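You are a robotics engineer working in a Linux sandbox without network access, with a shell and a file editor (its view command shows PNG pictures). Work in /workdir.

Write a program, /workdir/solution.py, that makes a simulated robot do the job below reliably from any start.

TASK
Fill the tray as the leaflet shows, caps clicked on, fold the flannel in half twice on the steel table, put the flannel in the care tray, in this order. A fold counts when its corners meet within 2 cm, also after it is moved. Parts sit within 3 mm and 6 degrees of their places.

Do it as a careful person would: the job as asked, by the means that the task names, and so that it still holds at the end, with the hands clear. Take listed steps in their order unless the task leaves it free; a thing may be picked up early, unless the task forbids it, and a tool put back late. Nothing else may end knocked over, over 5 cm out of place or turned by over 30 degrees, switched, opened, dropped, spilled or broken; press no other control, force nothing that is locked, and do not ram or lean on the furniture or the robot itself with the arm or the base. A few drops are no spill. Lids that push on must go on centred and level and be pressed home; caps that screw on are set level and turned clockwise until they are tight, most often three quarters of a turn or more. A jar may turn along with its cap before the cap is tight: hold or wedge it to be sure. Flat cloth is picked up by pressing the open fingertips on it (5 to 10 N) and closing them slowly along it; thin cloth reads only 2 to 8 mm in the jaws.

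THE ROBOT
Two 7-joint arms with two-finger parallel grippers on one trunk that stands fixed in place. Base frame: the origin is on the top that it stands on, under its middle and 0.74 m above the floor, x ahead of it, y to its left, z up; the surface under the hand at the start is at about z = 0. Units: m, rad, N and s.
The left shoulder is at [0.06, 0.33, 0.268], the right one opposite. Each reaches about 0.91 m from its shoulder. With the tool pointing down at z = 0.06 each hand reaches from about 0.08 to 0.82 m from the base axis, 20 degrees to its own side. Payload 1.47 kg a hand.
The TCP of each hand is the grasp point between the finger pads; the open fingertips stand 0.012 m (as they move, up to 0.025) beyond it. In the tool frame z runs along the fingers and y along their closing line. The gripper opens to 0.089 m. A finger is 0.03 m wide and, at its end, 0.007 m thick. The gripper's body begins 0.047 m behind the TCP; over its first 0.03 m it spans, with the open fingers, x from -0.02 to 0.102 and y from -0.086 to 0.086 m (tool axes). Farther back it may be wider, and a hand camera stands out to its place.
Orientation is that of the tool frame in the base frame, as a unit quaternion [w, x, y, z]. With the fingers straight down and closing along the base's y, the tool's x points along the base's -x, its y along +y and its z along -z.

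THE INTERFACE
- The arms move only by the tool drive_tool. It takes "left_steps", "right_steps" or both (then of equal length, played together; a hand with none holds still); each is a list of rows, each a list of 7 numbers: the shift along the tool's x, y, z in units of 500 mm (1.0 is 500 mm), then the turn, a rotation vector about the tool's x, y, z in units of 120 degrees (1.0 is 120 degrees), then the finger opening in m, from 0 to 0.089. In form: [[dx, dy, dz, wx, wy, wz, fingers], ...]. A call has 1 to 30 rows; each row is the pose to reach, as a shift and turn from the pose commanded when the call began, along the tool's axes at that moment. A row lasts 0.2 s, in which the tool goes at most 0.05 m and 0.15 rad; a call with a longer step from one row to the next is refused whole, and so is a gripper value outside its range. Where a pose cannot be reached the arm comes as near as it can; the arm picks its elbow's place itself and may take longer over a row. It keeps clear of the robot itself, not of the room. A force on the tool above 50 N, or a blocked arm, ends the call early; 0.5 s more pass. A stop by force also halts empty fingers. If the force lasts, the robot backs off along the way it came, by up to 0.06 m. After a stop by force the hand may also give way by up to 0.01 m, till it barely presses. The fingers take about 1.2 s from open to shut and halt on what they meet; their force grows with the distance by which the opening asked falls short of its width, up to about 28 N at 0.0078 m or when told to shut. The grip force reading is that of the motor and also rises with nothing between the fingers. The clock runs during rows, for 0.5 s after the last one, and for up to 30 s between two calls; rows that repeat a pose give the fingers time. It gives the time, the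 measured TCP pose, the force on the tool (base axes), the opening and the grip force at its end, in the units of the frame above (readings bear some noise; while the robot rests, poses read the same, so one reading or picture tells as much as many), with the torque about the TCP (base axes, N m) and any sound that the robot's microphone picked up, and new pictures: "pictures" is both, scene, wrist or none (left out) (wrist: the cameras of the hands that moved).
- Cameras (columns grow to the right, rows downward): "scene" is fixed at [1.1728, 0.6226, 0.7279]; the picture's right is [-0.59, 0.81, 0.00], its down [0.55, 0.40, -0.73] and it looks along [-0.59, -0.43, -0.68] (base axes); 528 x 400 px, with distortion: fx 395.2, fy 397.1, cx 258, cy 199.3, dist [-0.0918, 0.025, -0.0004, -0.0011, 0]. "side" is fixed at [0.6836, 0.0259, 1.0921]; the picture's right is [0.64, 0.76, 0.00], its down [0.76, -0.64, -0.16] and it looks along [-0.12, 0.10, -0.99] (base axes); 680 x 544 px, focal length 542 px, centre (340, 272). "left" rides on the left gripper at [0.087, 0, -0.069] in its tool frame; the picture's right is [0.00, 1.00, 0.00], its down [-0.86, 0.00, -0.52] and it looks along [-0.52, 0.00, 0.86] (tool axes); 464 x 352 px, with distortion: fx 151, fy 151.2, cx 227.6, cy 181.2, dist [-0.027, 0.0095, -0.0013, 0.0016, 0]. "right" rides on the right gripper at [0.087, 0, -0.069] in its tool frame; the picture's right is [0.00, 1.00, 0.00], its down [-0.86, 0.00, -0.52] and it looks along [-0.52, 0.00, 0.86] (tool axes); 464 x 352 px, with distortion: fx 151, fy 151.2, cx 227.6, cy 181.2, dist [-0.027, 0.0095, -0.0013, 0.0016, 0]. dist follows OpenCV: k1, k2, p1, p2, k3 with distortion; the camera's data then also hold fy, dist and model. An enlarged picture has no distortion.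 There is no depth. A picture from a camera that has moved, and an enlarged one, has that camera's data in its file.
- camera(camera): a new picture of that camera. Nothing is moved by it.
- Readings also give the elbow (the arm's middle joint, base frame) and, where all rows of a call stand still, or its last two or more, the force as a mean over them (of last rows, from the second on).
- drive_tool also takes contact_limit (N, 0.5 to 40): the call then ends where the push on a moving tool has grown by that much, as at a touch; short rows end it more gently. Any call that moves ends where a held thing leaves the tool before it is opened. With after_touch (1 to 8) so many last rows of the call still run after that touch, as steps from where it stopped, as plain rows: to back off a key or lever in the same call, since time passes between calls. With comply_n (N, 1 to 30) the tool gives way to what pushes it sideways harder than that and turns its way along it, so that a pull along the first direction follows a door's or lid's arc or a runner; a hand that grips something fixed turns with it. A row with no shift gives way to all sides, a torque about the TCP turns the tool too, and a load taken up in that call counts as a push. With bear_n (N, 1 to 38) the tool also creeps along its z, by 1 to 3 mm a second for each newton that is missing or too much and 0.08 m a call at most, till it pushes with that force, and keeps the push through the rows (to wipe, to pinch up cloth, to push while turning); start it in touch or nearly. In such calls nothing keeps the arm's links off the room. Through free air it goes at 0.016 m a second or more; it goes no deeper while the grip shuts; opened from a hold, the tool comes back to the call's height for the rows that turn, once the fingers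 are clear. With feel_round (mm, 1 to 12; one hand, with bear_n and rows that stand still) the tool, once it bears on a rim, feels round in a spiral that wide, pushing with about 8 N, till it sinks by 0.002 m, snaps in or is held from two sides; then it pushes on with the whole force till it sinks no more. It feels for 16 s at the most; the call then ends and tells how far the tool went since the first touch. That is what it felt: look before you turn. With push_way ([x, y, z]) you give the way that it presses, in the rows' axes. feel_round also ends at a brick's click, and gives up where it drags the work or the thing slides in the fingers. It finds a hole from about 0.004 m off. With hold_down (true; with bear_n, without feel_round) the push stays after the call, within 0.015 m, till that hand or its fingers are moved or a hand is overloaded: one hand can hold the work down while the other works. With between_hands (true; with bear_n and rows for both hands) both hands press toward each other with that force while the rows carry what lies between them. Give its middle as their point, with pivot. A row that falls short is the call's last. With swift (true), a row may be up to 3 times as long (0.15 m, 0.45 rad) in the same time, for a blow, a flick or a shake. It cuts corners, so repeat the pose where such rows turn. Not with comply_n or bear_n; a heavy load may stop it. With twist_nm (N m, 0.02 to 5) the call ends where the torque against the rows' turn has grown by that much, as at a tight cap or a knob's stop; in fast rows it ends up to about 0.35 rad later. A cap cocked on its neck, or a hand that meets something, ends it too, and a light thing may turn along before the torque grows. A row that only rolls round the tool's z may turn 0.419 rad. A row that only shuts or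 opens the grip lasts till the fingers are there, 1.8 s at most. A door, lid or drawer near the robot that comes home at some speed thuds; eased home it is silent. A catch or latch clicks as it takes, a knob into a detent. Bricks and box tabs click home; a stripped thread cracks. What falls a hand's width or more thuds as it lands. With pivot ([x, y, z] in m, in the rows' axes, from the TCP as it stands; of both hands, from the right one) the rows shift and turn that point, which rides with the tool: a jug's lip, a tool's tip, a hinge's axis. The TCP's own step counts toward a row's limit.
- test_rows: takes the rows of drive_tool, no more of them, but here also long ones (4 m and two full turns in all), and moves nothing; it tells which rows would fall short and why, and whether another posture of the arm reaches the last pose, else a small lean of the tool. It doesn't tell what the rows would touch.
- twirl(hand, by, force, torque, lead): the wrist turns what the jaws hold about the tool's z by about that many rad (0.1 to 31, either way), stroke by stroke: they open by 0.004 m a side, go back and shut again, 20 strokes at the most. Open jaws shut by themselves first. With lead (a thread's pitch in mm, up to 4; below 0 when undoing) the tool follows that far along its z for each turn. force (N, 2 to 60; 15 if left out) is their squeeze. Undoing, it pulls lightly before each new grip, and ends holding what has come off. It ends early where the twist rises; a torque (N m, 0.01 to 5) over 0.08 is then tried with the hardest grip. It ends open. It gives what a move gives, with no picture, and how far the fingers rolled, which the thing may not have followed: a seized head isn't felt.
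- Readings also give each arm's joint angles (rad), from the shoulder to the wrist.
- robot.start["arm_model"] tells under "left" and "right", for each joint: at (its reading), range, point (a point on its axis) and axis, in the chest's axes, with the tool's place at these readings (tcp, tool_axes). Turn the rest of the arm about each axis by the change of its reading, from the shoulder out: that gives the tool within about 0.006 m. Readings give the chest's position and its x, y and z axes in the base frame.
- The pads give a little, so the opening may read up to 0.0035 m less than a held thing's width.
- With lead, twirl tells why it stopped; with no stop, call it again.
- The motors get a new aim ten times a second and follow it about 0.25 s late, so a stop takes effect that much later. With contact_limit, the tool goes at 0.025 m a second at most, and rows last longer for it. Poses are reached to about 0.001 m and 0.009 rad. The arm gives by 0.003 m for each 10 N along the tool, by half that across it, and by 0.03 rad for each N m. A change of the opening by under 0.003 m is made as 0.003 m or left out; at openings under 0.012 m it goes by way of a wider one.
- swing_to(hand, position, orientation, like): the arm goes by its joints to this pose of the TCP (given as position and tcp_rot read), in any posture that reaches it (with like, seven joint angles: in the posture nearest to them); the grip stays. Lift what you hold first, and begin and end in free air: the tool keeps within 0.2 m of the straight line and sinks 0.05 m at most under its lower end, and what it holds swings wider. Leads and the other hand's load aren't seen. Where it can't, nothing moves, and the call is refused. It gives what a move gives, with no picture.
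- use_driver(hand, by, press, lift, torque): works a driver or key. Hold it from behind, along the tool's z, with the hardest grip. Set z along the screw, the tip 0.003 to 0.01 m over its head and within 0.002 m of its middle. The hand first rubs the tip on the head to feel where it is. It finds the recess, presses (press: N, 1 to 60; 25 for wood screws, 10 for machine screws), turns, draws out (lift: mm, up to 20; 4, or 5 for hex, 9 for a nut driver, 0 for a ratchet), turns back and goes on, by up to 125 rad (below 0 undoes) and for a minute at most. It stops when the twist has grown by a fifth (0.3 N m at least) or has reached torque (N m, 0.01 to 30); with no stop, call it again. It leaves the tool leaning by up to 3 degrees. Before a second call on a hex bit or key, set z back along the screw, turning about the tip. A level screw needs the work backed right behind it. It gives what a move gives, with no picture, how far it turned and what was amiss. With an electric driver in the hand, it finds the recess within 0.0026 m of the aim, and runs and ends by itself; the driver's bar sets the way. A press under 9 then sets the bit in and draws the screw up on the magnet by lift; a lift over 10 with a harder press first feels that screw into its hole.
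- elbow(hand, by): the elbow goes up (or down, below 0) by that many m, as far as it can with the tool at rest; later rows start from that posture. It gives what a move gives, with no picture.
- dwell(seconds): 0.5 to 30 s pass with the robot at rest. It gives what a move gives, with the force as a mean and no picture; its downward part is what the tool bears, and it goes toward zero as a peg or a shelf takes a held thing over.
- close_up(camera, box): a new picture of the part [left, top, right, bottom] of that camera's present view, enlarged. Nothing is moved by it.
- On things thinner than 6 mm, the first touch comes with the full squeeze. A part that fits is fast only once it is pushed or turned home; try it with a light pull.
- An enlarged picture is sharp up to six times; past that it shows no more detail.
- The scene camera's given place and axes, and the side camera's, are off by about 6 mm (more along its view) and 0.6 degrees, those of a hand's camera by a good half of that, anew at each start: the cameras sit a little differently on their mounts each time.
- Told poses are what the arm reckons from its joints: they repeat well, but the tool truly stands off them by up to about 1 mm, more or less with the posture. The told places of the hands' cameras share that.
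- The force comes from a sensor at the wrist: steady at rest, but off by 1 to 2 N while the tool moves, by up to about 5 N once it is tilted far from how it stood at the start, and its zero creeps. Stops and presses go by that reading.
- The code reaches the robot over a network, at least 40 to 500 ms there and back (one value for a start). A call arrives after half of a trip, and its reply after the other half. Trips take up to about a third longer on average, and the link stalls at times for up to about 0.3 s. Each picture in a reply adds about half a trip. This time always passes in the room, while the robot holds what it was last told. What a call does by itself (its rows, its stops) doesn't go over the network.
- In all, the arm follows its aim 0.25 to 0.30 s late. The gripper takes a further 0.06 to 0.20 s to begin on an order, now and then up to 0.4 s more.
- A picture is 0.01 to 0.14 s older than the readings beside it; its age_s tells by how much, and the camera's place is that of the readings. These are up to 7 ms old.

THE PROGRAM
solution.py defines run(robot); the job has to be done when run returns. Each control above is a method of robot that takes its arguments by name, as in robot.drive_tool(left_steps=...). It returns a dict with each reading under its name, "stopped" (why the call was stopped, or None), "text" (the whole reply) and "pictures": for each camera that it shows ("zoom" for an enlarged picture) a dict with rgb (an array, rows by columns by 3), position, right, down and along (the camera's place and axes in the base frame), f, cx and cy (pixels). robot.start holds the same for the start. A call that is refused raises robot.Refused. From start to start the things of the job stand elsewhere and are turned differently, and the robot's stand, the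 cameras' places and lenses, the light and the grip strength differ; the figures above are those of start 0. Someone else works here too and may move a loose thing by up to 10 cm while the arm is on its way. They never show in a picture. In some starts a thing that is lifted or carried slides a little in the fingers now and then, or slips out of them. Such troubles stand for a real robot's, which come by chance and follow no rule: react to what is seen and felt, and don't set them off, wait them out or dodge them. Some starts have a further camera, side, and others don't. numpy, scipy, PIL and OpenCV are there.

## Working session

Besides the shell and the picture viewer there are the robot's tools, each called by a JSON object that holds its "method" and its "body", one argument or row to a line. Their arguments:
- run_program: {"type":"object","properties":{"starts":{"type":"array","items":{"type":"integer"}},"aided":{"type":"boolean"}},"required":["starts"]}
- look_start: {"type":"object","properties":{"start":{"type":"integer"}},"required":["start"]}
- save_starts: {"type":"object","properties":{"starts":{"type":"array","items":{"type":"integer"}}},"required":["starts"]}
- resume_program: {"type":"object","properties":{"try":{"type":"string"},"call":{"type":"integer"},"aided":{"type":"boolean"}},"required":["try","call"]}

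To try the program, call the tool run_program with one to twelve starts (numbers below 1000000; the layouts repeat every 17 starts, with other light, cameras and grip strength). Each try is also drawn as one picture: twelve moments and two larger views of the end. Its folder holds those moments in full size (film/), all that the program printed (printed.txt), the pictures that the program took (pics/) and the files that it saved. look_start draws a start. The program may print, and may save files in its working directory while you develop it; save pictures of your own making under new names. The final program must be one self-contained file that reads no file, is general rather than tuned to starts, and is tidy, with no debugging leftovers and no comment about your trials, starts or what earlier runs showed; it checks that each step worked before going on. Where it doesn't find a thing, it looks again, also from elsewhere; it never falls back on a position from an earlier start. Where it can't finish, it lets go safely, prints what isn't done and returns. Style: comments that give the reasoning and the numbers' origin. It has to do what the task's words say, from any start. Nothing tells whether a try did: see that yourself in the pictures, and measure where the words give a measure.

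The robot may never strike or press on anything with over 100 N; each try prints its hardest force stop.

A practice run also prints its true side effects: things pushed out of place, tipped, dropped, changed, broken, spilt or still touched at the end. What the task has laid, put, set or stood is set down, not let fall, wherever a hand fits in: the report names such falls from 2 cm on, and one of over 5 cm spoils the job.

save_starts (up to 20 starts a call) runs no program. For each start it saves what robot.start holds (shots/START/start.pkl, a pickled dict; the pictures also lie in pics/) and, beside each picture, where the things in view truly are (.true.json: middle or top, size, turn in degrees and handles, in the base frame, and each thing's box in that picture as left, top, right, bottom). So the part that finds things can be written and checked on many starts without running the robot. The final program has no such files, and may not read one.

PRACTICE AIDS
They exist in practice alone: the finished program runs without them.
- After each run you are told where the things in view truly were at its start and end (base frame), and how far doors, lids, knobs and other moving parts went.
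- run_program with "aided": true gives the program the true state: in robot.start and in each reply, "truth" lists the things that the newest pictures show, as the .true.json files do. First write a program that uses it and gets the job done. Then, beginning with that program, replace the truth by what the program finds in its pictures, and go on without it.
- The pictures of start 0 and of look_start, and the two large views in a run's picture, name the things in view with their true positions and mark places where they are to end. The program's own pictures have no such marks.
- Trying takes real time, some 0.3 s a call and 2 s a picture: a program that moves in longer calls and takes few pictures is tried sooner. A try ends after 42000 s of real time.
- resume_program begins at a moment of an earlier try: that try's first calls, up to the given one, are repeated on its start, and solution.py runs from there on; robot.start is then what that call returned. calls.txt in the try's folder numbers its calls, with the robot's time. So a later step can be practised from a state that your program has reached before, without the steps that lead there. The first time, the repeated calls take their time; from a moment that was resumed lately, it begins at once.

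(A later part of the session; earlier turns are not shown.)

```bash
cd /workdir; cat w/src/f_tray.py
```

```text
# ---------------------------------------------------------------- filling the tray

WRIST_TURN = rad(160)  # the last joint turns 175 degrees each way
SQUEEZE = 0.008  # asking this much under a width gives the whole grip force
PAD = 0.015  # half a finger's width
TIGHT = -0.003  # the hand's model is this much too big
FAR, LEANING = 0.78, rad(35)  # this far from the shoulder, a part may have to be fetched with the hand pitched farther
STEEPEST, FLATTEST = rad(-25), rad(76)  # beyond these pitches the camera or the wrist meets the table


@dataclass
class Stance:
    """A pose of the left hand at a part; the hand comes down aside of it by that vector."""
    position: np.ndarray
    yaw: float
    pitch: float
    merit: float = 0.0
    opening: float = KEEP
    room: float = 0.0
    aside: np.ndarray = field(default_factory=lambda: np.zeros(3))

    def pose(self, shift=0.0, opening=KEEP):
        return [*(self.position + shift), self.yaw, self.pitch, 0, opening]


def stances_round(point, in_tool, pitch, turns=span(WRIST_TURN, rad(5))):
    """The stances, all round, that bring a point of the tool frame to this point."""
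    return [Stance(point - tool_axes(yaw, pitch) @ in_tool, yaw, pitch, -0.01 * abs(pitch))
            for yaw in azimuth("left", point) + turns]


class Filler:
    """Puts the bottles in their sockets and the caps on the bottles, with the left hand."""

    def __init__(self, arms, eyes, scene, pilot, scout):
        self.arms, self.eyes, self.scene, self.pilot, self.scout = arms, eyes, scene, pilot, scout
        self.hold = None  # the held part, with its base and axis in the tool frame

    def fill(self):
        """Bottles first, then caps.  After a setback the others go first, which also makes room."""
        scene = self.scene
        # Working outward, the camera looks over sockets that are still empty.
        outward = way(scene.tray.yaw) @ way(azimuth("left", scene.tray.socket("white")))
        setbacks = dict.fromkeys(sorted(PARTS, key=lambda part: outward * SOCKET_X[part.colour]), 0)
        upset = False
        while setbacks:
            part = min(setbacks, key=lambda part: (part.kind, setbacks[part]))
            if setbacks[part] > 4:
                raise Trouble(f"the {part} could not be placed")
            try:
                if upset:
                    self.free_hand()
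                    self.scout.sort_out(self.scout.find_tray())
                    upset = False
                self.bring(part, setbacks[part])
                del setbacks[part]
            except Trouble as trouble:
                print(f"Setback with the {part}: {trouble}")
                setbacks[part] += 1
                upset = True

    def bring(self, part, again):
        """Put a part in its place; again counts the setbacks with it, and each of them asks for more room."""
        scene, name = self.scene, str(part)
        self.arms.heard.clear()
        if not (again and self.is_home(part)):
            if again or name not in scene.loose or not scene.loose[name].upright:
                self.scout.search(part)
            # What has fallen may need nudges, a move to a roomy place and up to two quarter turns.
            for _ in range(7):
                if again and self.plan_grasp(scene.loose[name]).room < TIGHT + 0.002 * (again - 1):
                    self.nudge(name)
                elif self.pick(name).upright and self.upright_pitch() < LEANING:
                    break
                else:
                    self.set_down()
                self.scout.search(part)
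            else:
                raise Trouble("it will not stand up in the clear")
            self.insert(part)
            if not self.is_home(part, self.arms.pose("left")[3:5]):
                raise Trouble("it is not in its place")
        scene.loose.pop(name, None)
        scene.placed.append(part)

    def choose(self, part, stances, openings, ignore=(), mind_cloth=True):
        """The best of these stances at a part, with the best of these openings."""
        others = self.scene.others(part, *ignore)
        foot, now = circle(part.base, part.radius)[0][::4], self.arms.pose("left")[3]
        options = []
        for stance in stances:
            axes, toward = tool_axes(stance.yaw, stance.pitch), azimuth("left", stance.position)
            yaw = nearest_turn(stance.yaw, toward)
            if abs(yaw - toward) > WRIST_TURN or not all(reachable("left", stance.position + z * UP, axes) for z in (0, 0.12)):
                continue
            screened = hidden(foot, stance.position + axes @ CAMERA_AT + 0.03 * UP, others).mean()
            for opening in openings:
                room = self.scene.room(stance.position + hand_points(opening) @ axes.T, others, mind_cloth)
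                # Room counts up to 12 mm; a wide opening, a clear view and a short turn count for less.
                merit = (stance.merit + min(room, 0.012) + 0.4 * opening - 0.004 * screened
                         - 0.0005 * (abs(yaw - now) + abs(yaw - toward)))
                options.append((merit - (room < 0), replace(stance, yaw=yaw, opening=opening, room=room)))
        if not options:
            raise Trouble("its place is out of reach")
        return best(options)[1]

    def plan_grasp(self, part):
        """How to take a part; the pads are to hold it in the way that it will be put down."""
        scene, tip = self.scene, tip_length(2 * part.radius)
        openings = 2 * (part.radius + np.array([0.011, 0.007, 0.004]))
        # A bottle is taken high enough for the fingertips to stay over the deck, a cap just over its rim.
        grip = DECK_Z - SEAT_Z + 0.009 if part.kind == "bottle" else 0.004
        stances = []
        if part.upright:
            far = np.linalg.norm(part.base[:2] - SHOULDER["left"][:2]) > FAR
            for pitch in rad([0, 10, 20, 30] + [45, 55] * bool(far)):
                # A leaning finger has a lower corner, and the part is taken toward that corner.
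                on_tips = np.array([-PAD * np.sin(pitch), 0, tip - 0.004 * (pitch > LEANING)])
                stances += stances_round(part.base + (grip + 0.009 * np.sin(pitch)) * UP, on_tips, pitch)
        else:
            # Pitching the hand up turns whatever points to the camera's side upward.  Only a
            # grasp that leans the other way leaves enough pitch for a quarter turn.
            lying = part.axis[2] > -0.7
            length, depth = (part.height / 2, part.radius) if lying else (part.radius, part.height / 2)
            yaws = heading(part.axis) + rad(np.add.outer([0, 180], [-8, 0, 8])) if lying else span(np.pi, rad(10))
            for yaw in yaws.ravel():
                forward = not lying or way(yaw) @ part.axis[:2] > 0
                for pitch in rad([-20, -15, 0, 15, 30]):
                    point = part.middle + at_height((max(grip, PAD + 0.002) - length) * forward * way(yaw),
                                                    0.0015 + PAD * abs(np.sin(pitch)) - depth)
                    skew = abs(across(way(yaw)) @ part.axis[:2])
                    stances.append(Stance(point - tip * tool_axes(yaw, pitch)[:, 2], yaw, pitch,
                                          0.015 * (forward and pitch < 0) - 0.03 * skew - 0.002 * abs(pitch)))
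        on_table = part.upright and part.base[2] < 0.003
        stance = self.choose(part, stances, openings, mind_cloth=on_table)
        cloth = scene.heap.data[scene.heap.query_ball_point(part.base[:2], 0.06)]
        if stance.room < 0 and on_table and len(cloth):
            # The flannel's edge lies over it: reach in under that from the side, with the pads' edges.
            away = at_height(unit(part.base[:2] - cloth.mean(0)), 0)
            stances = [replace(stance, position=stance.position + 0.006 * away, aside=0.035 * away,
                               merit=stance.merit + 0.005 * way(stance.yaw) @ away[:2])
                       for stance in stances if abs(way(stance.yaw) @ away[:2]) > 0.98]
            stance = self.choose(part, stances, openings[1:], mind_cloth=False)
        return stance

    def nudge(self, name):
        """Drag a part, with the fingertips astride it, from where they cannot get round it."""
        scene, part = self.scene, self.scene.loose[name]
        core = at_height(np.linspace(part.base, part.top, 3), max(part.middle[2], 0.02))
        shift = max(at_height(0.04 * way(span(np.pi, rad(15))), 0), key=lambda shift: sum(
            scene.room(core + share * shift, scene.others(part)) for share in (0.3, 0.6, 1)))
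        crown = part.middle + (part.radius if abs(part.axis[2]) < 0.7 else part.height / 2) * UP
        stances = [replace(stance, merit=stance.merit + 0.005 * abs(way(stance.yaw) @ part.axis[:2]))
                   for pitch in rad([0, -15, 15, 30])
                   for stance in stances_round(crown, np.array([0, 0, tip_length(0)]), pitch)]
        stance = self.choose(part, stances, [part.radius], mind_cloth=False)
        if stance.room < TIGHT - 0.01:
            raise Trouble("there is no room for the hand")
        self.pilot.travel("left", stance.pose(0.015 * UP, stance.opening))
        self.sink(0.025, 3)
        self.sink(0.001, 4)
        self.arms.to("left", stance.position + shift, step=0.005, contact_limit=8)
        scene.loose[name] = part.moved((self.arms.position("left") - stance.position) * [1, 1, 0])

    def confirm(self, part, *rivals):
        """Look at the part under the hand once more, for it may have been moved."""
        view = self.eyes.close([part.base, part.top], 0.03)
        seen = self.scout.recognise([part, *rivals], [view], 0.014, turns=() if abs(part.axis[2]) > 0.7 else [UP])
        if seen is None:
            raise Trouble("it is not as it was seen")
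        self.scene.loose[str(part)] = seen
        return seen

    def pick(self, name):
        """Take a loose part, and give it as it stood or lay."""
        arms, scene = self.arms, self.scene
        for _ in range(3):
            part = scene.loose[name]
            stance = self.plan_grasp(part)
            if stance.room < TIGHT:
                raise Trouble("there is no room for the hand")
            # The fingertips wait over the tallest loose thing.
            tallest = max(DECK_Z, *(max(other.top[2], other.base[2], 2 * other.radius) for other in scene.loose.values()))
            hover = stance.aside + max(tallest + 0.04 - stance.position[2], 0.02) * UP
            self.pilot.travel("left", stance.pose(hover, stance.opening), then=[stance.pose()])
            seen = self.confirm(part, part.flipped())
            if np.linalg.norm(seen.middle - part.middle) < 0.005 and seen.axis @ part.axis > 0:
                break
        else:
            raise Trouble("it does not keep still")
        stance.position = stance.position + seen.middle - part.middle
        arms.move({"left": [stance.pose(shift) for shift in (hover, stance.aside, 0)]}, step=0.005, contact_limit=6)
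        if np.linalg.norm(arms.position("left") - stance.position) > 0.004:
            raise Trouble("the hand met something")
        part, seen = seen, self.confirm(seen)
        shift = seen.middle - part.middle
        if abs(shift[:2] @ across(way(stance.yaw))) > 0.006:
            raise Trouble("it has moved")
        if np.linalg.norm(shift) > 0.002:
            arms.move({"left": [stance.pose(shift)]}, step=0.005, contact_limit=6)
        arms.fingers(["left"], 2 * part.radius - SQUEEZE)
        axes = arms.axes("left")
        # The pads bring the part to their middle.
        self.hold = replace(part, base=(seen.base - arms.position("left")) @ axes * [1, 0, 1],
                            axis=unit(seen.axis @ axes * [1, 0, 1]))
        del scene.loose[name]
        if not self.holding():
            raise Trouble("the fingers did not get it")
        if stance.aside.any():
            arms.move({"left": [stance.pose(stance.aside + 0.002 * UP)]}, step=0.01)
        return seen

    def holding(self):
        return self.hold is not None and abs(self.arms.width("left") - 2 * self.hold.radius) < 0.005

    def carried(self):
        axes = self.arms.axes("left")
        return replace(self.hold, base=self.arms.position("left") + axes @ self.hold.base, axis=axes @ self.hold.axis)

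    def upright_pitch(self):
        """The pitch at which the held part stands upright."""
        return np.arctan2(self.hold.axis[0], -self.hold.axis[2])

    def carry(self, stance, rise):
        """Take the held part to this height over a stance, slowly and no higher than the things on the way ask."""
        ends = [circle(end, self.hold.radius, self.hold.axis)[0][::4] for end in (self.hold.base, self.hold.top)]
        body = np.concatenate([hand_points(2 * self.hold.radius), *ends])
        arms, goal, pitch = self.arms, stance.pose(rise * UP), self.arms.pose("left")[4]
        if abs(stance.pitch - pitch) > rad(10) or max(pitch, stance.pitch) > LEANING:
            return self.pilot.travel("left", goal, TRAVEL_Z + 0.03, [stance.pose()], step=0.03)
        self.pilot.ease("left", self.pilot.route("left", goal, 0) + [stance.pose()])
        path = arms.rows({"left": self.pilot.route("left", goal, 0)}, 0.01)["left"]
        needs = []
        for pose in path:
            points = at_height(pose, 0) + body @ tool_axes(*pose[3:6]).T
            # It stays 1 cm over any cap, found or not.
            needs.append(next((z for z in np.arange(0.036 - points[:, 2].min(), 0.2, 0.01)
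                               if self.scene.room(points + (z - 0.01) * UP, self.scene.others()) > 0.012), 0.2))
        needs[0], needs[-1] = max(needs[0], arms.position("left")[2]), goal[2]
        # It rises by 1 cm for each cm of its way, and is up 3 cm early.
        ahead = np.abs(np.subtract.outer(*[np.arange(len(path))] * 2))
        path[:, 2] = np.max(needs - 0.01 * np.maximum(ahead - 3, 0), 1)
        arms.move({"left": [*path[:-1:3], path[-1], goal]}, 0.032)

    def check_hold(self, *points):
        """See how the part sits in the fingers now; it can slide and tip between the pads."""
        part, position, axes = self.carried(), self.arms.position("left"), self.arms.axes("left")
        view = self.eyes.close([part.base, part.top, *points], 0.035)
        match, seen = part.slid(view, 0.006, [self.scene.tray], axes)
        if match < 0.32:
            match, seen = best([(match, seen), part.slid(view, 0.016, [self.scene.tray], axes)])
        if match < 0.24 or not self.holding():
            raise Trouble("it is not to be seen in the fingers")
        self.hold = replace(seen, base=(seen.base - position) @ axes, axis=seen.axis @ axes)
        return view

    def sink(self, depth, force, step=0.002):
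        """Straight down by up to this depth, till the push reaches the force."""
        return self.arms.to("left", z=self.arms.position("left")[2] - depth, step=step, contact_limit=force)

    def let_go(self, opening):
        self.arms.fingers(["left"], opening)
        self.hold = None
        self.arms.to("left", z=self.arms.position("left")[2] + 0.03, step=0.015)

    def insert(self, part):
        """Bring the held part into its socket or onto its bottle's neck, and let go once it is down."""
        arms, scene = self.arms, self.scene
        bottle = Part(part.colour, "bottle")
        depth = DECK_Z - SEAT_Z if part.kind == "bottle" else bottle.height - SIZES[part.colour][3]
        # A cap that is on its neck rests 3 mm high till it is pressed.
        slack = depth / 2 if part.kind == "bottle" else 0.0048
        for attempt in range(5):
            seat = scene.seat(part)
            stances = stances_round(seat.base, self.hold.base, self.upright_pitch())
            stance = self.choose(seat, stances, [2 * part.radius + 0.01], [bottle], mind_cloth=False)
            if stance.room < TIGHT:
                raise Trouble("there is no room for the hand")
            self.carry(stance, depth + 0.02)
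            view = self.check_hold(scene.tray.socket(part.colour))
            held = self.carried()
            if not self.scout.follow_tray(view, [held]):
                self.scout.find_tray()
                continue
            if held.axis[2] < np.cos(rad(2.5)):
                continue
            # Socket and neck leave about 1 mm of play, so both ends are taken from the same picture.
            screens = [held, *scene.others(bottle)]
            mouth = (sight(view, scene.tray.ring(part.colour), screens) if part.kind == "bottle"
                     else scene.seat(bottle).sight(view, [scene.tray, *screens]))
            goal = scene.seat(part).base + fit([mouth], 0.003)[0]
            for _ in range(2):
                target = arms.position("left") + goal + (depth + 0.003) * UP - self.carried().base
                arms.to("left", target, target[2], step=0.02)
            # A firmer push takes it over the mouth's edge.  Feeling round drags the tray, and comes last.
            for force, feel in ((4, False), (10, False), (6, True))[:2 if attempt < 2 else 3]:
                if feel:
                    arms.call("drive_tool", left_steps=[[0, 0, 0, 0, 0, 0, arms.opening["left"]]] * 5, bear_n=8,
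                              feel_round=3, push_way=(-UP @ arms.axes("left")).tolist())
                self.sink(max(self.carried().base[2] - goal[2], 0) + 0.002, force)
                if self.holding() and self.carried().base[2] - goal[2] < slack:
                    return self.let_go(stance.opening)
        raise Trouble("it does not go in")

    def is_home(self, part, turn=None):
        """Whether the part is seen in its place and, if it is a cap, is or gets clicked on."""
        scene = self.scene
        seat = scene.seat(part)
        # From straight above, a ring would pass for a bottle's shoulder.
        pose = self.scout.station(seat.base[:2] + 0.09 * across(way(scene.tray.yaw)), TRAVEL_Z + 0.01)
        if turn is not None:
            pose = [*self.arms.position("left")[:2], TRAVEL_Z + 0.01, *turn, 0, KEEP]
        self.pilot.travel("left", pose)
        view = self.eyes.close(seat.middle, 0.09)
        self.scout.follow_tray(view, [seat])
        screens = [scene.tray, *scene.others(part, Part(part.colour, "bottle"))]
        match, seen = scene.seat(part).fitted([view], 0.004, screens, np.eye(3))
        top = view.sample(view.colours[part.colour if part.kind == "cap" else "white"], circle(seen.top, 0.004)[0])
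        if match.mean() < 0.28 or min(seen.tint([view], screens), top.mean()) < 0.3:
            return False
        return part.kind == "bottle" or "snap" in self.arms.heard or self.press(scene.seat(part))

    def press(self, cap):
        """Press a cap home with the shut fingertips, for between the pads it would only slide."""
        arms = self.arms
        stances = [stance for pitch in rad([0, 10, 20]) for stance in
                   stances_round(cap.top, np.array([-PAD * (pitch > 0), 0, tip_length(0)]), pitch)]
        stance = self.choose(cap, stances, [0.0], [Part(cap.colour, "bottle")], mind_cloth=False)
        arms.fingers(["left"], 0)
        self.pilot.travel("left", stance.pose(0.008 * UP))
        for force in (33, 40, 40, 0):
            self.sink(0.02, 3)
            proud = arms.position("left")[2] - stance.position[2]
            # A bare neck is 8 mm lower than a cap.  The arm gives by 12 mm under 40 N.
            if proud > -0.004 and force:
                self.sink(0.02, force)
            arms.move({"left": [stance.pose(0.008 * UP)]}, step=0.02)
            if proud < -0.004 or "snap" in arms.heard:
                return proud > -0.004
        if proud > 0.002:
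            raise Trouble("it does not click")
        return True

    def set_down(self):
        """Put the held part on a roomy spot of the table, as nearly upright as the hand can turn it."""
        arms, scene = self.arms, self.scene
        arms.to("left", z=max(arms.position("left")[2], TRAVEL_Z + 0.02), step=0.03)
        self.check_hold()
        part = self.hold
        pitches = nearest_turn(self.upright_pitch() + rad(np.array([0, -90, 90, 180])), 0)
        # A part that is let go at a lean of 8 degrees rights itself.
        pitch = next(np.clip(pitch, STEEPEST, FLATTEST) for pitch in pitches if STEEPEST < pitch < FLATTEST + rad(8))
        lean = abs(np.cos(pitch - self.upright_pitch()))
        opening = 2 * part.radius + 0.016
        # Its middle comes down to this height, or the last few mm short of it where a finger is lower.
        height = max(lean * part.height / 2 + (1 - lean) * part.radius,
                     ((part.middle - hand_points(opening)) @ tool_axes(0, pitch)[2]).max() - 0.002)
        # From the side, the wrist keeps its usual bend however far the hand is pitched.
        turns, stances = rad(np.array([-120, -100, -80, 80, 100, 120])), []
        for distance, turn in grid(np.arange(0.34, 0.7, 0.03), rad(np.arange(-70, 40, 4))):
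            xy = SHOULDER["left"][:2] + distance * way(turn)
            # To take it from any side again, the camera needs 0.12 of room.
            room = min(scene.room(at_height([xy], 0.031), scene.others()), scene.tray.distance(at_height(xy, 0.02)), 0.12)
            if scene.table.to_own(xy)[1] > 0.09 and scene.leaflet.to_own(xy)[1] < -0.08 and not scene.ground(xy) and room > 0.055:
                for stance in stances_round(at_height(xy, height + 0.003), part.middle, pitch, turns):
                    # The wrist, too, is to stay well off the leaflet, the mast and the other arm.
                    wrist = stance.position - 0.3 * tool_axes(stance.yaw, pitch)[:, 2]
                    if scene.leaflet.to_own(wrist)[1] < -0.1 and scene.table.to_own(wrist)[0] > 0.1:
                        stances.append(replace(stance, merit=0.1 * room - 0.02 * abs(distance - 0.5)))
        stance = self.choose(self.carried(), stances, [opening])
        if stance.room < TIGHT:
            raise Trouble("there is no room to put it down")
        self.carry(stance, 0.015)
        self.check_hold()
        self.sink(self.carried().middle[2] - height + 0.003, 3)
        scene.loose[str(part)] = self.carried()
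        self.let_go(stance.opening)

    def free_hand(self):
        """After a setback, put down what the hand still holds."""
        arms = self.arms
        if self.holding():
            self.set_down()
        else:
            self.let_go(min(max(arms.opening["left"], arms.width("left") + 0.01), WIDE))
        arms.to("left", z=max(arms.position("left")[2], TRAVEL_Z))
        arms.fingers(["left"], WIDE)
```

```bash
cd /workdir; cat w/src/e_scout.py w/src/g_shape.py w/src/z_run.py; cat w/x5.py w/xk.py | cut -c1-220
```

```text
# ---------------------------------------------------------------- looking about

PARTS = [Part(colour, kind) for kind in ("bottle", "cap") for colour in SOCKET_X]
FALLEN = [-UP, *at_height(way(rad(np.arange(0, 360, 20))), 0)]
SURVEY_Z = 0.357  # over the leaflet's top
# Where the camera goes for a survey (degrees and distance from the shoulder): first, and if that fails.
STATIONS = (((-50, 0.55), (-15, 0.55), (20, 0.55)), ((25, 0.4), (5, 0.7), (-20, 0.38), (-60, 0.38)))
TILES = (0, 0, 0.625, 0.625), (0.375, 0, 1, 0.625)  # the part of a picture that the gripper leaves free


def evidence(match):
    """Outline points that match speak for a pose, and those that don't against it."""
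    return np.sum(match - 0.2)


class Scout:
    """Carries the left hand's camera about and keeps the scene up to date."""

    def __init__(self, arms, eyes, scene, pilot):
        self.arms, self.eyes, self.scene, self.pilot = arms, eyes, scene, pilot
        self.shunned = []  # guesses that a close look has refuted
        self.options = []

    def station(self, xy, z, pitch=rad(18), opening=KEEP):
        """A pose at a height with the camera over a place, or as near as the arm gets."""
        yaw, shoulder = azimuth("left", xy), SHOULDER["left"][:2]
        for distance in np.arange(max(np.linalg.norm(xy - shoulder), 0.35), 0.33, -0.02):
            axes = tool_axes(yaw, pitch)
            position = at_height(shoulder + distance * way(yaw) - (axes @ CAMERA_AT)[:2], z)
            if reachable("left", position, axes):
                break
        return np.array([*position, yaw, pitch, 0, opening])

    def survey(self, stations):
        views = []
        for turn, distance in stations:
            self.pilot.travel("left", self.station(SHOULDER["left"][:2] + distance * way(rad(turn)), SURVEY_Z, opening=WIDE))
            whole = self.eyes.whole()
            views += [whole, *(self.eyes.enlarged(np.tile(whole.size, 2) * tile) for tile in TILES)]
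        return views

    def take_stock(self):
        """Find everything for the first time."""
        scene, views = self.scene, []
        for stations in STATIONS:
            views += self.survey(stations)
            scene.find_table(views[::3])
            if scene.find_leaflet(views[::3]) and scene.find_tray(views):
                break
        else:
            raise Trouble("the leaflet or the tray is not to be seen")
        self.calibrate()
        for view in views:
            view.set_mount(self.eyes.mount)
        self.sort_out(views)

    def calibrate(self):
        """Find how the camera sits on its mount: seen from all sides, the rings must stay where they are."""
        tray, seen = self.scene.tray, []
        middle = tray.socket("white")
        for z, turn in ((0.24, -90), (0.24, 30), (0.24, 150), (0.145, 90), (0.145, -30), (0.145, -150)):
            self.pilot.travel("left", [*middle[:2], z, azimuth("left", middle) + rad(turn), 0, 0, WIDE])
            view = self.eyes.close([tray.socket(colour) for colour in SOCKET_X], 0.03)
            _, rough = tray.fitted([sight(view, tray.outline())], 0.015, 0.15)
            for colour in SOCKET_X:
                shift, _, match = fit([sight(view, rough.ring(colour))], 0.003)
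                if match.sum() > 0.35 * len(rough.ring(colour)[0]):
                    seen.append((view, colour, view.project(rough.socket(colour) + shift)))
        if len(seen) < 15:
            raise Trouble("the tray's rings are not to be seen")

        def misses(guess):
            # The mount is off by about 3.5 mm and 0.35 degrees; a ring is found within 0.3 mm.
            rows = [guess[:3] / 0.0035, guess[3:6] / 0.006]
            for view, colour, where in seen:
                view.set_mount(guess[:6])
                rows.append((view.project(Tray(guess[6:8], guess[8]).socket(colour)) - where) * view.pixel(middle) / 0.0003)
            return np.concatenate(rows)

        found = least_squares(misses, np.r_[np.zeros(6), tray.xy, tray.yaw], loss="soft_l1", x_scale=0.001).x
        self.eyes.mount, self.scene.tray = found[:6], Tray(found[6:8], found[8])

    def sort_out(self, views):
        """Find the flannel and the loose parts; what doesn't clearly stand may have fallen over."""
        scene = self.scene
        scene.find_cloth(views)
        scene.loose, self.shunned = {}, []
        wanted = [part for part in PARTS if str(part) not in map(str, scene.placed)]
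        self.options = [option for part in wanted for option in scene.guesses(part, views, [UP])]
        scene.assign(self.options, 0.3, [])
        self.options += [option for part in wanted if str(part) not in scene.loose
                         for option in scene.guesses(part, views, [UP, *FALLEN])]
        scene.assign(self.options, 0.12, [])

    def find_tray(self):
        for stations in STATIONS:
            views = self.survey(stations)
            if self.scene.find_tray(views):
                return views
        raise Trouble("the tray is not to be seen")

    def follow_tray(self, view, screens=()):
        """Keep up with the tray, which creeps when it is pressed; tells whether it is still about there."""
        scene = self.scene
        screens = [*scene.others(), *screens]
        for reach in (0.007, 0.015):
            sights = [scene.seat(part).sight(view, [scene.tray, *screens]) for part in scene.placed]
            match, tray = scene.tray.fitted([sight(view, scene.tray.outline(), screens), *sights], reach, 0.2)
            # In its place it matches by 0.23 or more, elsewhere by about 0.1.
            if match > 0.2:
                scene.tray = tray
                return True
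            view = self.eyes.close(at_height(scene.tray.xy, DECK_Z), 0.18)
        return False

    def recognise(self, guesses, views, reach, shifts=FLAT, turns=()):
        """A part as these close views show it near one of the guesses, or None."""
        screens = [self.scene.tray, self.scene.heap, *self.scene.others(*guesses)]
        options = []
        for guess in guesses:
            _, guess = guess.fitted(views, reach, screens, shifts, turns)
            match, guess = guess.fitted(views, 0.002, screens, shifts, turns)
            options.append((evidence(match), match.sum() / (len(match) + 5), guess))
        _, match, guess = best(options)
        return guess if match > 0.24 and guess.steady and guess.tint(views, screens) > 0.3 else None

    def inspect(self, part):
        """Look at a guess from three sides, and find how the part stands or lies there."""
        views = []
        for turn in (-120, 0, 120):
            xy = part.middle[:2] + 0.09 * way(azimuth("left", part.middle) + rad(turn))
            pose = self.station(xy, TRAVEL_Z + 0.01, opening=WIDE)
            if self.scene.room(pose[:3] + hand_points(WIDE) @ tool_axes(*pose[3:6]).T, [], False) > 0:
                self.pilot.travel("left", pose)
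                views.append(self.eyes.close(part.middle, 0.07))
        if not views:
            return None
        fits = [replace(part, axis=axis, base=part.middle - part.height / 2 * axis).fitted(
            views, 0.024, [self.scene.tray, self.scene.heap], np.eye(3), finest=0.0015) for axis in (UP, *FALLEN)]
        guess = best((evidence(match), guess) for match, guess in fits)[1]
        tilts = np.linalg.svd(guess.axis[None])[2][1:]
        found = self.recognise([guess, guess.flipped()], views, 0.006, np.eye(3), tilts)
        return found if found and found.middle[2] > min(found.radius, found.height / 2) - 0.005 else None

    def search(self, part):
        """Make sure of a part whose place is in doubt, trying one guess after the other."""
        scene = self.scene
        for stations in (None, *STATIONS[::-1]):
            if stations:
                self.sort_out(self.survey(stations))
            for _ in range(3):
                if str(part) not in scene.loose:
                    break
                found = self.inspect(scene.loose[str(part)])
                if found:
                    scene.loose[str(part)] = found
                    return
                self.shunned.append(scene.loose.pop(str(part)))
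                scene.assign(self.options, 0.12, self.shunned)
        raise Trouble("it is not to be seen")


# ---------------------------------------------------------------- the flannel's shape

SIDE = 0.3  # of the spread flannel's outline, as measured
STRIDE = 0.002
MEET = 0.0225  # the corners have to meet within 2 cm; in the pictures that reads 2.5 mm more
# By the number of folds: the outline's length and width, the least and most that a side may be over that,
# and how blunt a corner may be.  Corners that miss each other by 2 cm make a side 1 cm longer.
NEAT = {0: ((SIDE, SIDE), -0.012, 0.015, 0.009),
        1: ((SIDE, 0.148), -0.018, 0.016, 0.012),
        2: ((0.148, 0.148), -0.014, 0.02, 0.018)}


class Shape:
    """The flannel's outline on a level plane, as points that run round it to the left."""

    def __init__(self, view, image, xy, z):
        self.view = view
        steps = span(0.3, 0.001)
        cells = at_height(xy + grid(steps, steps).reshape(len(steps), -1, 2), z)
        shown = view.shows(cells)
        patch = largest_patch((view.sample(image, cells) > 0.5) & shown, 3)
        if patch.sum() < 1000:
            raise Trouble("the flannel is not to be seen")
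        self.whole = not (maximum_filter(patch, 7) & ~shown).any()
        contour = cv2.findContours(patch.astype(np.uint8), cv2.RETR_EXTERNAL, cv2.CHAIN_APPROX_NONE)[0][0]
        self.area = cv2.contourArea(contour) * 1e-6
        points = gaussian_filter(cells[contour[:, 0, 1], contour[:, 0, 0], :2], (1.5, 0), mode="wrap")
        lengths = np.cumsum(np.linalg.norm(points - np.roll(points, 1, 0), axis=1))
        self.points = np.transpose([np.interp(np.arange(0, lengths[-1], STRIDE), lengths, values, period=lengths[-1])
                                    for values in points.T])
        self.middle = (self.points.min(0) + self.points.max(0)) / 2

    def chords(self, reach):
        """From each point, the ways to the points this far back and ahead along the outline."""
        return [unit(np.roll(self.points, side * round(reach / STRIDE), 0) - self.points) for side in (1, -1)]

    def bend(self, reach):
        """How far the outline turns left at each point, taken over this reach."""
        back, ahead = self.chords(reach)
        return nearest_turn(heading(ahead.T) - heading(-back.T), 0)

    def inward(self, index):
        """The way that halves the corner at a point."""
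        back, ahead = self.chords(0.03)
        return heading(across(ahead[index] - back[index]))

    @cached_property
    def tips(self):
        """By its point's number, how much each tip looks like a true corner (1) and not like a fold's end."""
        bends = [self.bend(reach) for reach in (0.012, 0.025, 0.05)]
        likeness = np.mean([np.minimum(bend / rad(full), 1) for bend, full in zip(bends, (70, 80, 90))], 0)
        peaks = (bends[1] == maximum_filter(bends[1], 25, mode="wrap")) & (bends[1] > rad(35))
        return {index: likeness[index] for index in np.flatnonzero(peaks)}

    def run(self, first, second):
        """The numbers of the points from one to another."""
        return np.arange(first, first + (second - first) % len(self.points)) % len(self.points)

    def edge_likeness(self, first, second):
        """The outline from one corner to the next is a little shorter than a side, and has no tip in it: 0 at best."""
        run = self.run(first, second)
        # The weights are fitted to heaps whose true corners were known.
        bulge = self.bend(0.025)[run[12:-12]].max(initial=rad(15)) - rad(15)
        stretch = max(np.linalg.norm(self.points[first] - self.points[second]) - SIDE - 0.005, 0)
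        return -5.5 * abs(len(run) * STRIDE - 0.29) - 3.5 * stretch - 0.4 * bulge

    def corners(self, yaw):
        """Where its four sides meet, round to the left from the hind right corner as seen along this heading."""
        turn = nearest_turn(rad(cv2.minAreaRect(self.points.astype(np.float32))[2]), yaw, np.pi / 2)
        ends = np.argmax(self.points @ Frame(np.zeros(2), turn).to_base(SQUARE).T, 0)
        lines = []
        for first, second in zip(ends, np.roll(ends, -1)):
            side = self.points[np.append(self.run(first, second), [second] * 2)]
            dx, dy, x, y = cv2.fitLine(side.astype(np.float32), cv2.DIST_L1, 0, 1e-4, 1e-3).ravel()
            lines.append([-dy, dx, dy * x - dx * y])
        meets = np.cross(np.roll(lines, 1, 0), lines)
        return meets[:, :2] / np.where(meets[:, 2:] == 0, 1e-9, meets[:, 2:])

    def sides(self, yaw):
        corners = self.corners(yaw)
        return np.linalg.norm(np.roll(corners, -1, 0) - corners, axis=1)

    def is_folded(self, folds, yaw):
        """Whether it is the rectangle that so many neat folds make, the first of them along this heading."""
        size, least, most, blunt = NEAT[folds]
        excess = self.sides(yaw) - np.tile(size, 2)
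        # A dog-ear shows as an outline that falls short of a corner.
        return least < excess.min() and excess.max() < most and cdist(self.corners(yaw), self.points).min(1).max() < blunt

    def hem(self, corner, outward, aside, z, clear, least):
        """How far in from a corner the top layer ends: there the shadow under its edge begins."""
        inward, side = np.arange(0.075, -0.008, -0.0005), np.arange(0, 0.025, 0.001)
        shade, steps = np.log(self.view.rgb + 8).mean(2), 0
        for slant in span(0.2, 0.05):
            cells = corner - np.add.outer(inward, slant * side)[..., None] * outward - np.outer(clear + side, aside)
            steps = np.maximum(steps, np.abs(gaussian_filter(self.view.sample(shade, at_height(cells, z)).mean(1), 2, order=1)))
        first = np.argmax(np.append(steps[:-1] > least, True))
        return max(inward[first + steps[first:first + 8].argmax()], 0)

    def mismatch(self, yaw, z, covered=()):
        """Of the twice folded flannel, how far the lower corners stand out from the top one, which is at this height."""
        corners = self.corners(yaw)
        outward = unit(corners[0] + corners[3] - corners[1] - corners[2])
        aside = across(outward)
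        # The weave makes steps of 0.008 in the shade, the layer's end 0.04 and its side 0.02.
        short = self.hem(corners[0], outward, aside, z, 0.017, 0.022)
        narrow = self.hem(corners[0], aside, outward, z, short + 0.006, 0.014)
        ways = (self.points - corners[0]) @ np.array([outward, aside]).T + [short, narrow]
        # The outline rounds the corners off by 1.5 mm.
        seen = np.linalg.norm(ways[(ways > [-0.003, -0.012]).all(1)], axis=1).max(initial=0) + 0.0015
        top = corners[0] - short * outward - narrow * aside
        return max([seen, *(np.linalg.norm(upper - lower) for upper in (top, corners[0]) for lower in covered)])


# ---------------------------------------------------------------- the job


def run(robot):
    arms, scene = Arms(robot), Scene()
    eyes, pilot = Eyes(arms), Pilot(arms, scene)
    scout = Scout(arms, eyes, scene, pilot)
    filler, folder = (worker(arms, eyes, scene, pilot, scout) for worker in (Filler, Folder))
    try:
        arms.move({"left": [[KEEP, KEEP, SURVEY_Z + 0.02, KEEP, KEEP, KEEP, WIDE]],
                   "right": [[KEEP, KEEP, ASIDE["right"][2], KEEP, KEEP, KEEP, KEEP]]})
        arms.move({"right": [ASIDE["right"]]})
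        scout.take_stock()
        filler.fill()
        folder.fold_and_stow()
        print("Done: the tray is filled and the folded flannel lies in it.")
    except Trouble as trouble:
        undone = [f"placing the {part}" for part in PARTS if part not in scene.placed]
        print(f"Stopped: {trouble}.  Not done: {', '.join(undone + ['folding and stowing the flannel'])}.")
        with suppress(Trouble):
            filler.free_hand() if filler.hold else folder.put_back()
        with suppress(Trouble):
            if filler.holding():
                # With no better place for it, the part is let down where it is.
                filler.sink(arms.position("left")[2], 3, 0.005)
                filler.let_go(WIDE)
CAP=480; MEET=.04
def xkey(robot): f=robot.start['pictures']['scene']['f']+1e3*robot.start['left_position'][0]; return list(XK).index(min(XK,key=lambda s:abs(XK[s]-f)))
# turn, in from end, in from side, opening, drop, force
VARS=dict(A=(0,.048,.045,.062,.013,14),B=(0,.048,.045,.062,.011,10),C=(0,.038,.035,.052,.013,14),D=(90,.045,.048,.062,.012,12),E=(45,.035,.035,.062,.012,12),F=(0,.048,.045,.062,.011,20))
def xmove(f,sh,name):
    turn,a,b,op,drop,force=VARS[name]; log('MOVE',name)
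    c=sh.corners(f.scene.table.yaw); out=unit(c[0]+c[3]-c[1]-c[2]); aside=across(out); z=.014
    o2=-way(f.scene.table.yaw); M=f.site().to_base([-.06,-.06]); end=M+(.075-a)*o2+(.075-b)*across(o2); drawn=way(heading(o2)+rad(turn)); up=way(heading(out)+rad(turn))
    k=((.15-a)*np.cos(rad(turn))+(.15-b)*np.sin(rad(turn)))/.098
    def plan(corner):
        spot=corner-a*out-b*aside; p=Pinch(spot,nearest_turn(heading(across(up)),azimuth('left',spot)),op,-up,drop)
        l=Pinch(end,nearest_turn(heading(across(drawn)),p.yaw),.064,-drawn,.008,LOOSE)
        path=[level(spot-bk*k*up,.03+(h-.03)*k,p.yaw) for bk,h in ((.025,.075),(.07,.175))]+[level(end-bk*k*drawn,.03+(h-FLOOR_Z-.03)*k,l.yaw) for bk,h in ((.12,.185),*DRAPE[1:])]+[l.holding(z)]
        return p,path,l
    p,path,l=plan(c[0]); g=f.gap({'left':[p.low(),*path,l.pose(z)]})
    if g<-.003: log('no room',g); return
    f.hover({'left':p},{'left':path})
    with suppress(Trouble): p,path,l=plan(f.corner(c[0],out,aside))
    f.take({'left':p},{'left':path},force,.004); f.arms.move({'left':path[1:3]},.025); shot(f,'hang',f.arms.position('left')-[0,0,.07],.13); f.arms.move({'left':path[3:]},.025); f.lay({'left':l},z); f.xy=M
def setup(robot):
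    i=xkey(robot); P.update(askew=dict(left=[.014,.018][i//3%2],right=-.004),drop=[.005,.007][i//6%2]); log('VAR',i,P)
    Filler.fill=lambda s:None; Folder.peel=lambda *a:1/0
    def stow(f,sh):
        names=ORDER[i%len(ORDER)]
        for n in names:
            xmove(f,sh,n); sh=f.look(2)
            if f.arms.now['t']>CAP-40 or sh.sides(f.scene.table.yaw).max()>.2: break
        raise RuntimeError('end')
    Folder.stow=stow
ORDER='AEDCB BDECF CAFED DFBAE EBCFA FCADB EDACF DEFBC CEBDA AFCEB BADFE FBEAD'.split()
XK={699: 792.2, 709: 880.6, 712: 846.5999999999999, 716: 795.1, 726: 890.4000000000001, 729: 819.0, 733: 869.3, 743: 898.6, 746: 780.9000000000001, 750: 803.7, 760: 614.4, 763: 895.9000000000001}
```

```bash
cd /workdir; cat w/dev.py w/build.py w/x6.py w/f2.py w/tv.py w/dryx.py | cut -c1-260
```

```text
import pickle,traceback,builtins
np.set_printoptions(precision=3,suppress=True,linewidth=250)
LOG=open('log.txt','w'); DATA=[]; TRUTH={}; ST={'n':0,'tag':[],'arms':None,'shots':0}
def log(*a): LOG.write(f"[{ST['n']} {ST['arms'].now['t'] if ST['arms'] else 0:.0f}] "+' '.join(str(x) for x in a)+'\n'); LOG.flush()
def print(*a): log('PRINT',*a); builtins.print(*[str(x)[:150] for x in a])
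NAME={('orange','bottle'):'antiseptic spray bottle',('blue','bottle'):'mouth drops bottle',('white','bottle'):'wound gel jar',('yellow','bottle'):'wound powder shaker',('red','bottle'):'swab tube'}
def tname(p): return NAME.get((p.colour,p.kind),str(p))
mm=lambda x:np.round(np.array(x)*1e3).astype(int).tolist()
_call=Arms.call
def call(self,control,**kw):
    ST['arms']=self; ST['n']+=1
    if self.now['t']>CAP: raise RuntimeError('time cap')
    try: r=_call(self,control,**kw)
    except Refusal as e: log('REFUSED',control,str(e)[:150]); raise
    for t in r.get('truth') or []:
        o=TRUTH.get(t['name'])
        if o and 'centre' in t and t['name'] not in('flannel',ST.get('cur')) and np.linalg.norm(np.array(t['centre'])-o['centre'])>.004: log('   MOVED',t['name'],o['centre'],t['centre'])
        TRUTH[t['name']]=t
    st=r.get('stopped')
    if (st and 'as much as was asked' not in st) or r.get('heard') or control=='swing_to' or 'feel_round' in kw: log('   ',ST['tag'][-1:],control,'feel'*('feel_round' in kw),st and st[:150],r.get('heard',''))
    if 'short' in r.get('text',''): log('   SHORT',ST['tag'][-1:],[l[:200] for l in r['text'].splitlines() if 'short' in l][:1])
    return r
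Arms.call=call
_view=Eyes.view
def view(self,picture):
    v=_view(self,picture)
    if picture['rgb'] is not self.arms.robot.start['pictures']['left']['rgb']:
        DATA.append(dict(n=ST['n'],tag='/'.join(ST['tag']),cur=ST.get('cur'),pic=dict(picture,rgb=cv2.imencode('.png',picture['rgb'])[1]),tool=v.tool,mount=self.mount,truth=dict(TRUTH)))
    return v
Eyes.view=view
def wrap(cls,name,after=None,before=None):
    f=getattr(cls,name)
    def g(s,*a,**k):
        ST['tag'].append(name)
        try:
            before and before(s,*a); o=f(s,*a,**k); after and after(s,o,*a); return o
        finally: ST['tag'].pop()
    setattr(cls,name,g)
def err(p):
    t=TRUTH.get(tname(p)); return mm(p.middle-t['centre']) if t else '?'
def cloth(scene):
    t=TRUTH.get('flannel')
    return (mm(scene.table.to_own(t['own_corners'])),t['lies_open'],t['top_z']) if t else ''
def shot(s,tag,C,r=.2):
    if not SHOTS: return
    c=s.arms.robot.start['pictures']['scene']; d=np.array(C)-c['position']; z=d@c['along']; x=np.array([d@c['right'],d@c['down']])/z*c['f']+[c['cx'],c['cy']]; h=min(r/z*c['f'],199)*np.array([1.32,1]); x=np.clip(x,h,np.array([528,400])-h)
    p=s.arms.call('close_up',camera='scene',box=np.r_[x-h,x+h].astype(int).tolist())['pictures']['zoom']; cv2.imwrite(f"v_{ST['shots']:02d}_{tag}.png",p['rgb'][...,::-1]); ST['shots']+=1; log(' shot',tag,*cloth(s.scene))
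SHOTS=True; CAP=900
def dump(s):
    sc=s.scene; fr=lambda f:(f.xy,f.yaw)
    pickle.dump(dict(table=fr(sc.table),tray=fr(sc.tray),leaflet=fr(sc.leaflet),mount=s.eyes.mount,xy=getattr(s,'xy',None),tried=getattr(s,'tried',[]),opening=s.arms.opening,placed=[str(p) for p in sc.placed],
        start={k:(v if k!='pictures' else {c:dict(p,rgb=np.zeros((1,1,3))+0*np.zeros(1) if 0 else p['rgb'].shape) for c,p in v.items()}) for k,v in s.arms.robot.start.items() if k not in('truth','text')},now={k:v for k,v in s.arms.now.items() if k not in('trut
for n in('survey','calibrate','find_tray','search'): wrap(Scout,n)
for n in('pick','insert','set_down','nudge'): wrap(Filler,n,before=lambda s,*a,n=n:n in('set_down','nudge') and log(' ',n))
wrap(Scout,'sort_out',lambda s,o,*a:log('sort_out',{k:err(p) for k,p in s.scene.loose.items() if not p.upright or err(p)=='?' or np.abs(err(p)).max()>4},'missing',[str(p) for p in PARTS if str(p) not in s.scene.loose and str(p) not in map(str,s.scene.placed)])
wrap(Scout,'inspect',lambda s,o,p:log('  inspect',p,err(p),'->',o and (o.axis,err(o))))
wrap(Scout,'take_stock',lambda s,o:log('stock table',s.scene.table,'tray',mm(s.scene.tray.xy-TRUTH['care tray']['centre'][:2]) if TRUTH else '','mount',s.eyes.mount*1e3))
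wrap(Filler,'bring',lambda s,o,p,*a:log('placed',p,err(s.scene.seat(p))),lambda s,p,*a:ST.update(cur=tname(p)))
wrap(Filler,'confirm',lambda s,o,p,*a:err(o)!='?' and np.abs(err(o)).max()>2 and log('  confirm',p,err(o)))
wrap(Filler,'check_hold',lambda s,o,*a:log('  hold',err(s.carried()),'tilt',np.degrees(np.arccos(s.carried().axis[2])).round(1)))
wrap(Filler,'is_home',lambda s,o,p,*a:o or log('  not home',p))
wrap(Filler,'press',lambda s,o,p:log('  press',o))
wrap(Folder,'look',lambda s,o,f:(log('look',f,o.whole,'sides',mm(o.sides(s.scene.table.yaw)),'at',mm(s.scene.table.to_own(o.corners(s.scene.table.yaw))),'blunt',mm(cdist(o.corners(s.scene.table.yaw),o.points).min(1)),'area %.2f'%(o.area/.09),'mis',f==2 and mm(
wrap(Folder,'choose_tips',lambda s,o,sh:log(' tips',{h:(mm(s.scene.table.to_own(xy)),round(np.degrees(a-s.scene.table.yaw))) for h,(xy,a) in o.items()}))
wrap(Folder,'from_above',lambda s,o,xy,a:log(' above',mm(s.scene.table.to_own(o[0])),round(np.degrees(o[1]-s.scene.table.yaw))))
wrap(Folder,'take',lambda s,o,p,*a:log(' take',ST['tag'][-2:-1],{h:(s.arms.width(h),mm(s.scene.table.to_own(s.arms.position(h))),s.arms.now[h+'_force'][2]) for h in p}))
def gaps(s):
    "corner offsets from the bottom corner, in the frame (outward, aside) of the stack or the table"
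    t=TRUTH.get('flannel')
    if not t: return ''
    k=s.scene.table.to_own(t['own_corners'])
    if cdist(k[:,:2],k[:,:2]).max()<.08:
        o=unit(k[:,:2].mean(0)-s.scene.table.to_own(t['centre'])[:2]); o=way(nearest_turn(heading(o)-np.pi/4,0)); o=way(nearest_turn(s.scene.tray.yaw-s.scene.table.yaw if s.scene.ground(t['centre'][:2]) else 0,heading(o),np.pi/2))
        k=k[ST['order']][[2,1,0,3]] if 'order' in ST else k[np.argsort(k[:,2])]; d=k[1:]-k[0]
        return f"STACK {mm(np.c_[d[:,:2]@o,d[:,:2]@across(o),d[:,2]])} max {mm(cdist(k[:,:2],k[:,:2]).max())} base {mm(k[0])}"
    if 'order' in ST and t['lies_open']<.6: k=k[ST['order']]; return f"STRIP {mm(np.array([k[0]-k[3],k[1]-k[2]])*[-1,-1,1])} base {mm(k[2])}"
    return ''
def order(s):
    if 'flannel' in TRUTH: c=s.scene.table.to_own(TRUTH['flannel']['own_corners'])[:,:2]; ST['order']=np.roll(np.argmax((c-c.mean(0))@SQUARE.T,0),2)
wrap(Folder,'lay',lambda s,o,ps,z:(shot(s,'laid',[*np.mean([p.spot for p in ps.values()],0),0],.2 if len(ps)>1 else .15),log(' RES',ST['tag'][-2:-1],gaps(s))),
     lambda s,ps,z:(log(' lay',{h:(s.arms.width(h),mm(s.scene.table.to_own(s.arms.position(h)))) for h in ps}),len(ps)==1 and shot(s,'over',s.arms.position('left')*[1,1,0],.15)))
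wrap(Folder,'put_back',before=lambda s:(log(' put_back',list(s.taken),[s.arms.width(h) for h in HANDS]),shot(s,'setback',[*s.site().xy,.1],.3)))
wrap(Folder,'corner',lambda s,o,e,*a:log(' corner',mm(s.scene.table.to_own(e)),'->',mm(s.scene.table.to_own(o))))
wrap(Folder,'draw_out',lambda s,o,p,*a:shot(s,'drawn',[*s.site().xy,0],.28))
wrap(Folder,'first_fold',before=lambda s,*a:order(s))
for n in('spread','peel','first_fold','second_fold','stow'): wrap(Folder,n,before=lambda s,*a,n=n:log(n))
_run=run
def run(robot):
    for t in robot.start.get('truth') or []: TRUTH[t['name']]=t
    try: globals().get('setup',lambda r:0)(robot); _run(robot)
    except Exception: print('CRASH',traceback.format_exc()[-140:]); log(traceback.format_exc())
    finally: log('END'); pickle.dump(DATA,open('data.pkl','wb'))
import sys,glob
src=''.join(open(f).read() for f in sorted(glob.glob('/workdir/w/src/*.py')))
for d in sys.argv[1:]: src+='\n\n'+open(f'/workdir/w/{d}.py').read()
open('/workdir/solution.py','w').write(src); compile(src,'s','exec'); print(len(src.splitlines()),'lines')
CAP=640; MEET=.04
def setup(robot):
    Filler.fill=lambda s:None; n=[0]; _st=Folder.is_stowed; _mv=Arms.move; _rd=Folder.is_ready
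    def st(s,sh): n[0]+=1; log('stowed',_st(s,sh)); return n[0]>1 or s.arms.now['t']>360
    Folder.is_stowed=st
    def mv(a,paths,*r,**k):
        if ST['tag'][-1:]!=['second_fold'] or not ST['f'].taken: return _mv(a,paths,*r,**k)
        for p in paths['left']:
            o=_mv(a,{'left':[p]},*r,**k); f=ST['f']; shot(f,'arc',a.position('left')*[1,1,.3],.17) if SHOTS else 0
            if 'order' in ST: log(' WP',mm(f.scene.table.to_own(a.position('left'))),mm(f.scene.table.to_own(TRUTH['flannel']['own_corners'])[ST['order']][[2,1]]))
        return o
    Arms.move=mv; wrap(Folder,'look',before=lambda s,*a:ST.update(f=s))
import re,glob,sys,numpy as np
for f in sorted(glob.glob(f'/workdir/runs/{sys.argv[1]}*/log.txt')):
    L=open(f).read().splitlines(); 
    for i,l in enumerate(L):
        if l.endswith('] second_fold'):
            out=[]; c=[]
            for m in L[i+1:i+16]:
                if ' corner ' in m: c.append(re.sub(r'.*-> ','',m).replace(' ','') if len(c)!=1 else re.sub(r'.* corner ','',m).replace(' ',''))
                if ' lay ' in m: t=eval(re.search(r"\((.*)\)",m).group(1))
                if ' RES ' in m:
                    s=np.array(eval(re.search(r'STACK (\[\[.*\]\])',m).group(1))); b=np.array(eval(m.split('base')[1]))
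                    print(f.split('start')[1][:4],*c[1:],'w',t[0],'tcp',t[1][:2],'c2',b[:2],'c3-c2',s[2,:2],'tcp-c3',(t[1]-b)[:2]+s[2,:2]); break
import re,glob,sys,numpy as np
np.set_printoptions(linewidth=200,precision=1,suppress=True)
R={}
for run in sys.argv[1:]:
  for f in sorted(glob.glob(f'/workdir/runs/{run}*/log.txt')):
    prev=None; var=None; st=f.split('start')[1][:3]; k=0
    for l in open(f).read().splitlines():
        if ' MOVE ' in l: var=l.split()[-1]; k+=1
        if ' take ' in l: tk=re.search(r"\((0\.\d+)",l).group(1)
        if ' lay ' in l: w=re.search(r"\((0\.\d+)",l); w=w and w.group(1)
        if ' RES ' in l and 'STACK' in l:
            s=np.array(eval(re.search(r'STACK (\[\[.*\]\])',l).group(1)))
            if var and prev is not None: R.setdefault(var,[]).append((st,k,prev,s,tk,w))
            prev=s; var=None
        elif ' RES ' in l and var: print('lost',st,var,k); prev=None
for v in sorted(R):
    print(v)
    for st,k,p,s,tk,w in R[v]: print(' ',st,k,'out',p[:,0],'+',(s-p)[:,0],' side',p[:,1],'+',(s-p)[:,1],'z',s[:,2],tk[2:],w[2:])
    D=np.array([(s-p)[:,:2] for _,_,p,s,_,_ in R[v]]); print('  mean',D.mean(0).T.ravel(),'sd',D.std(0).T.ravel())
import sys,os,json,pickle; sys.path.insert(0,'/workdir/w'); os.makedirs('/tmp/dry',exist_ok=True); os.chdir('/tmp/dry')
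import dat,numpy as np
g={'__name__':'__main__'}; exec(compile(open('/workdir/solution.py').read(),'sol','exec'),g); dat.lib=lambda *a:g
import fake
from cam import truth
k=int(sys.argv[1]); r=fake.Fake(k,0,0); r.start['truth']=list(truth(k).values()); g['SHOTS']=False; fake.CLOTH.append(1); fake.cloth(r,0)
g['run'](r); print(r.now['t'])
```

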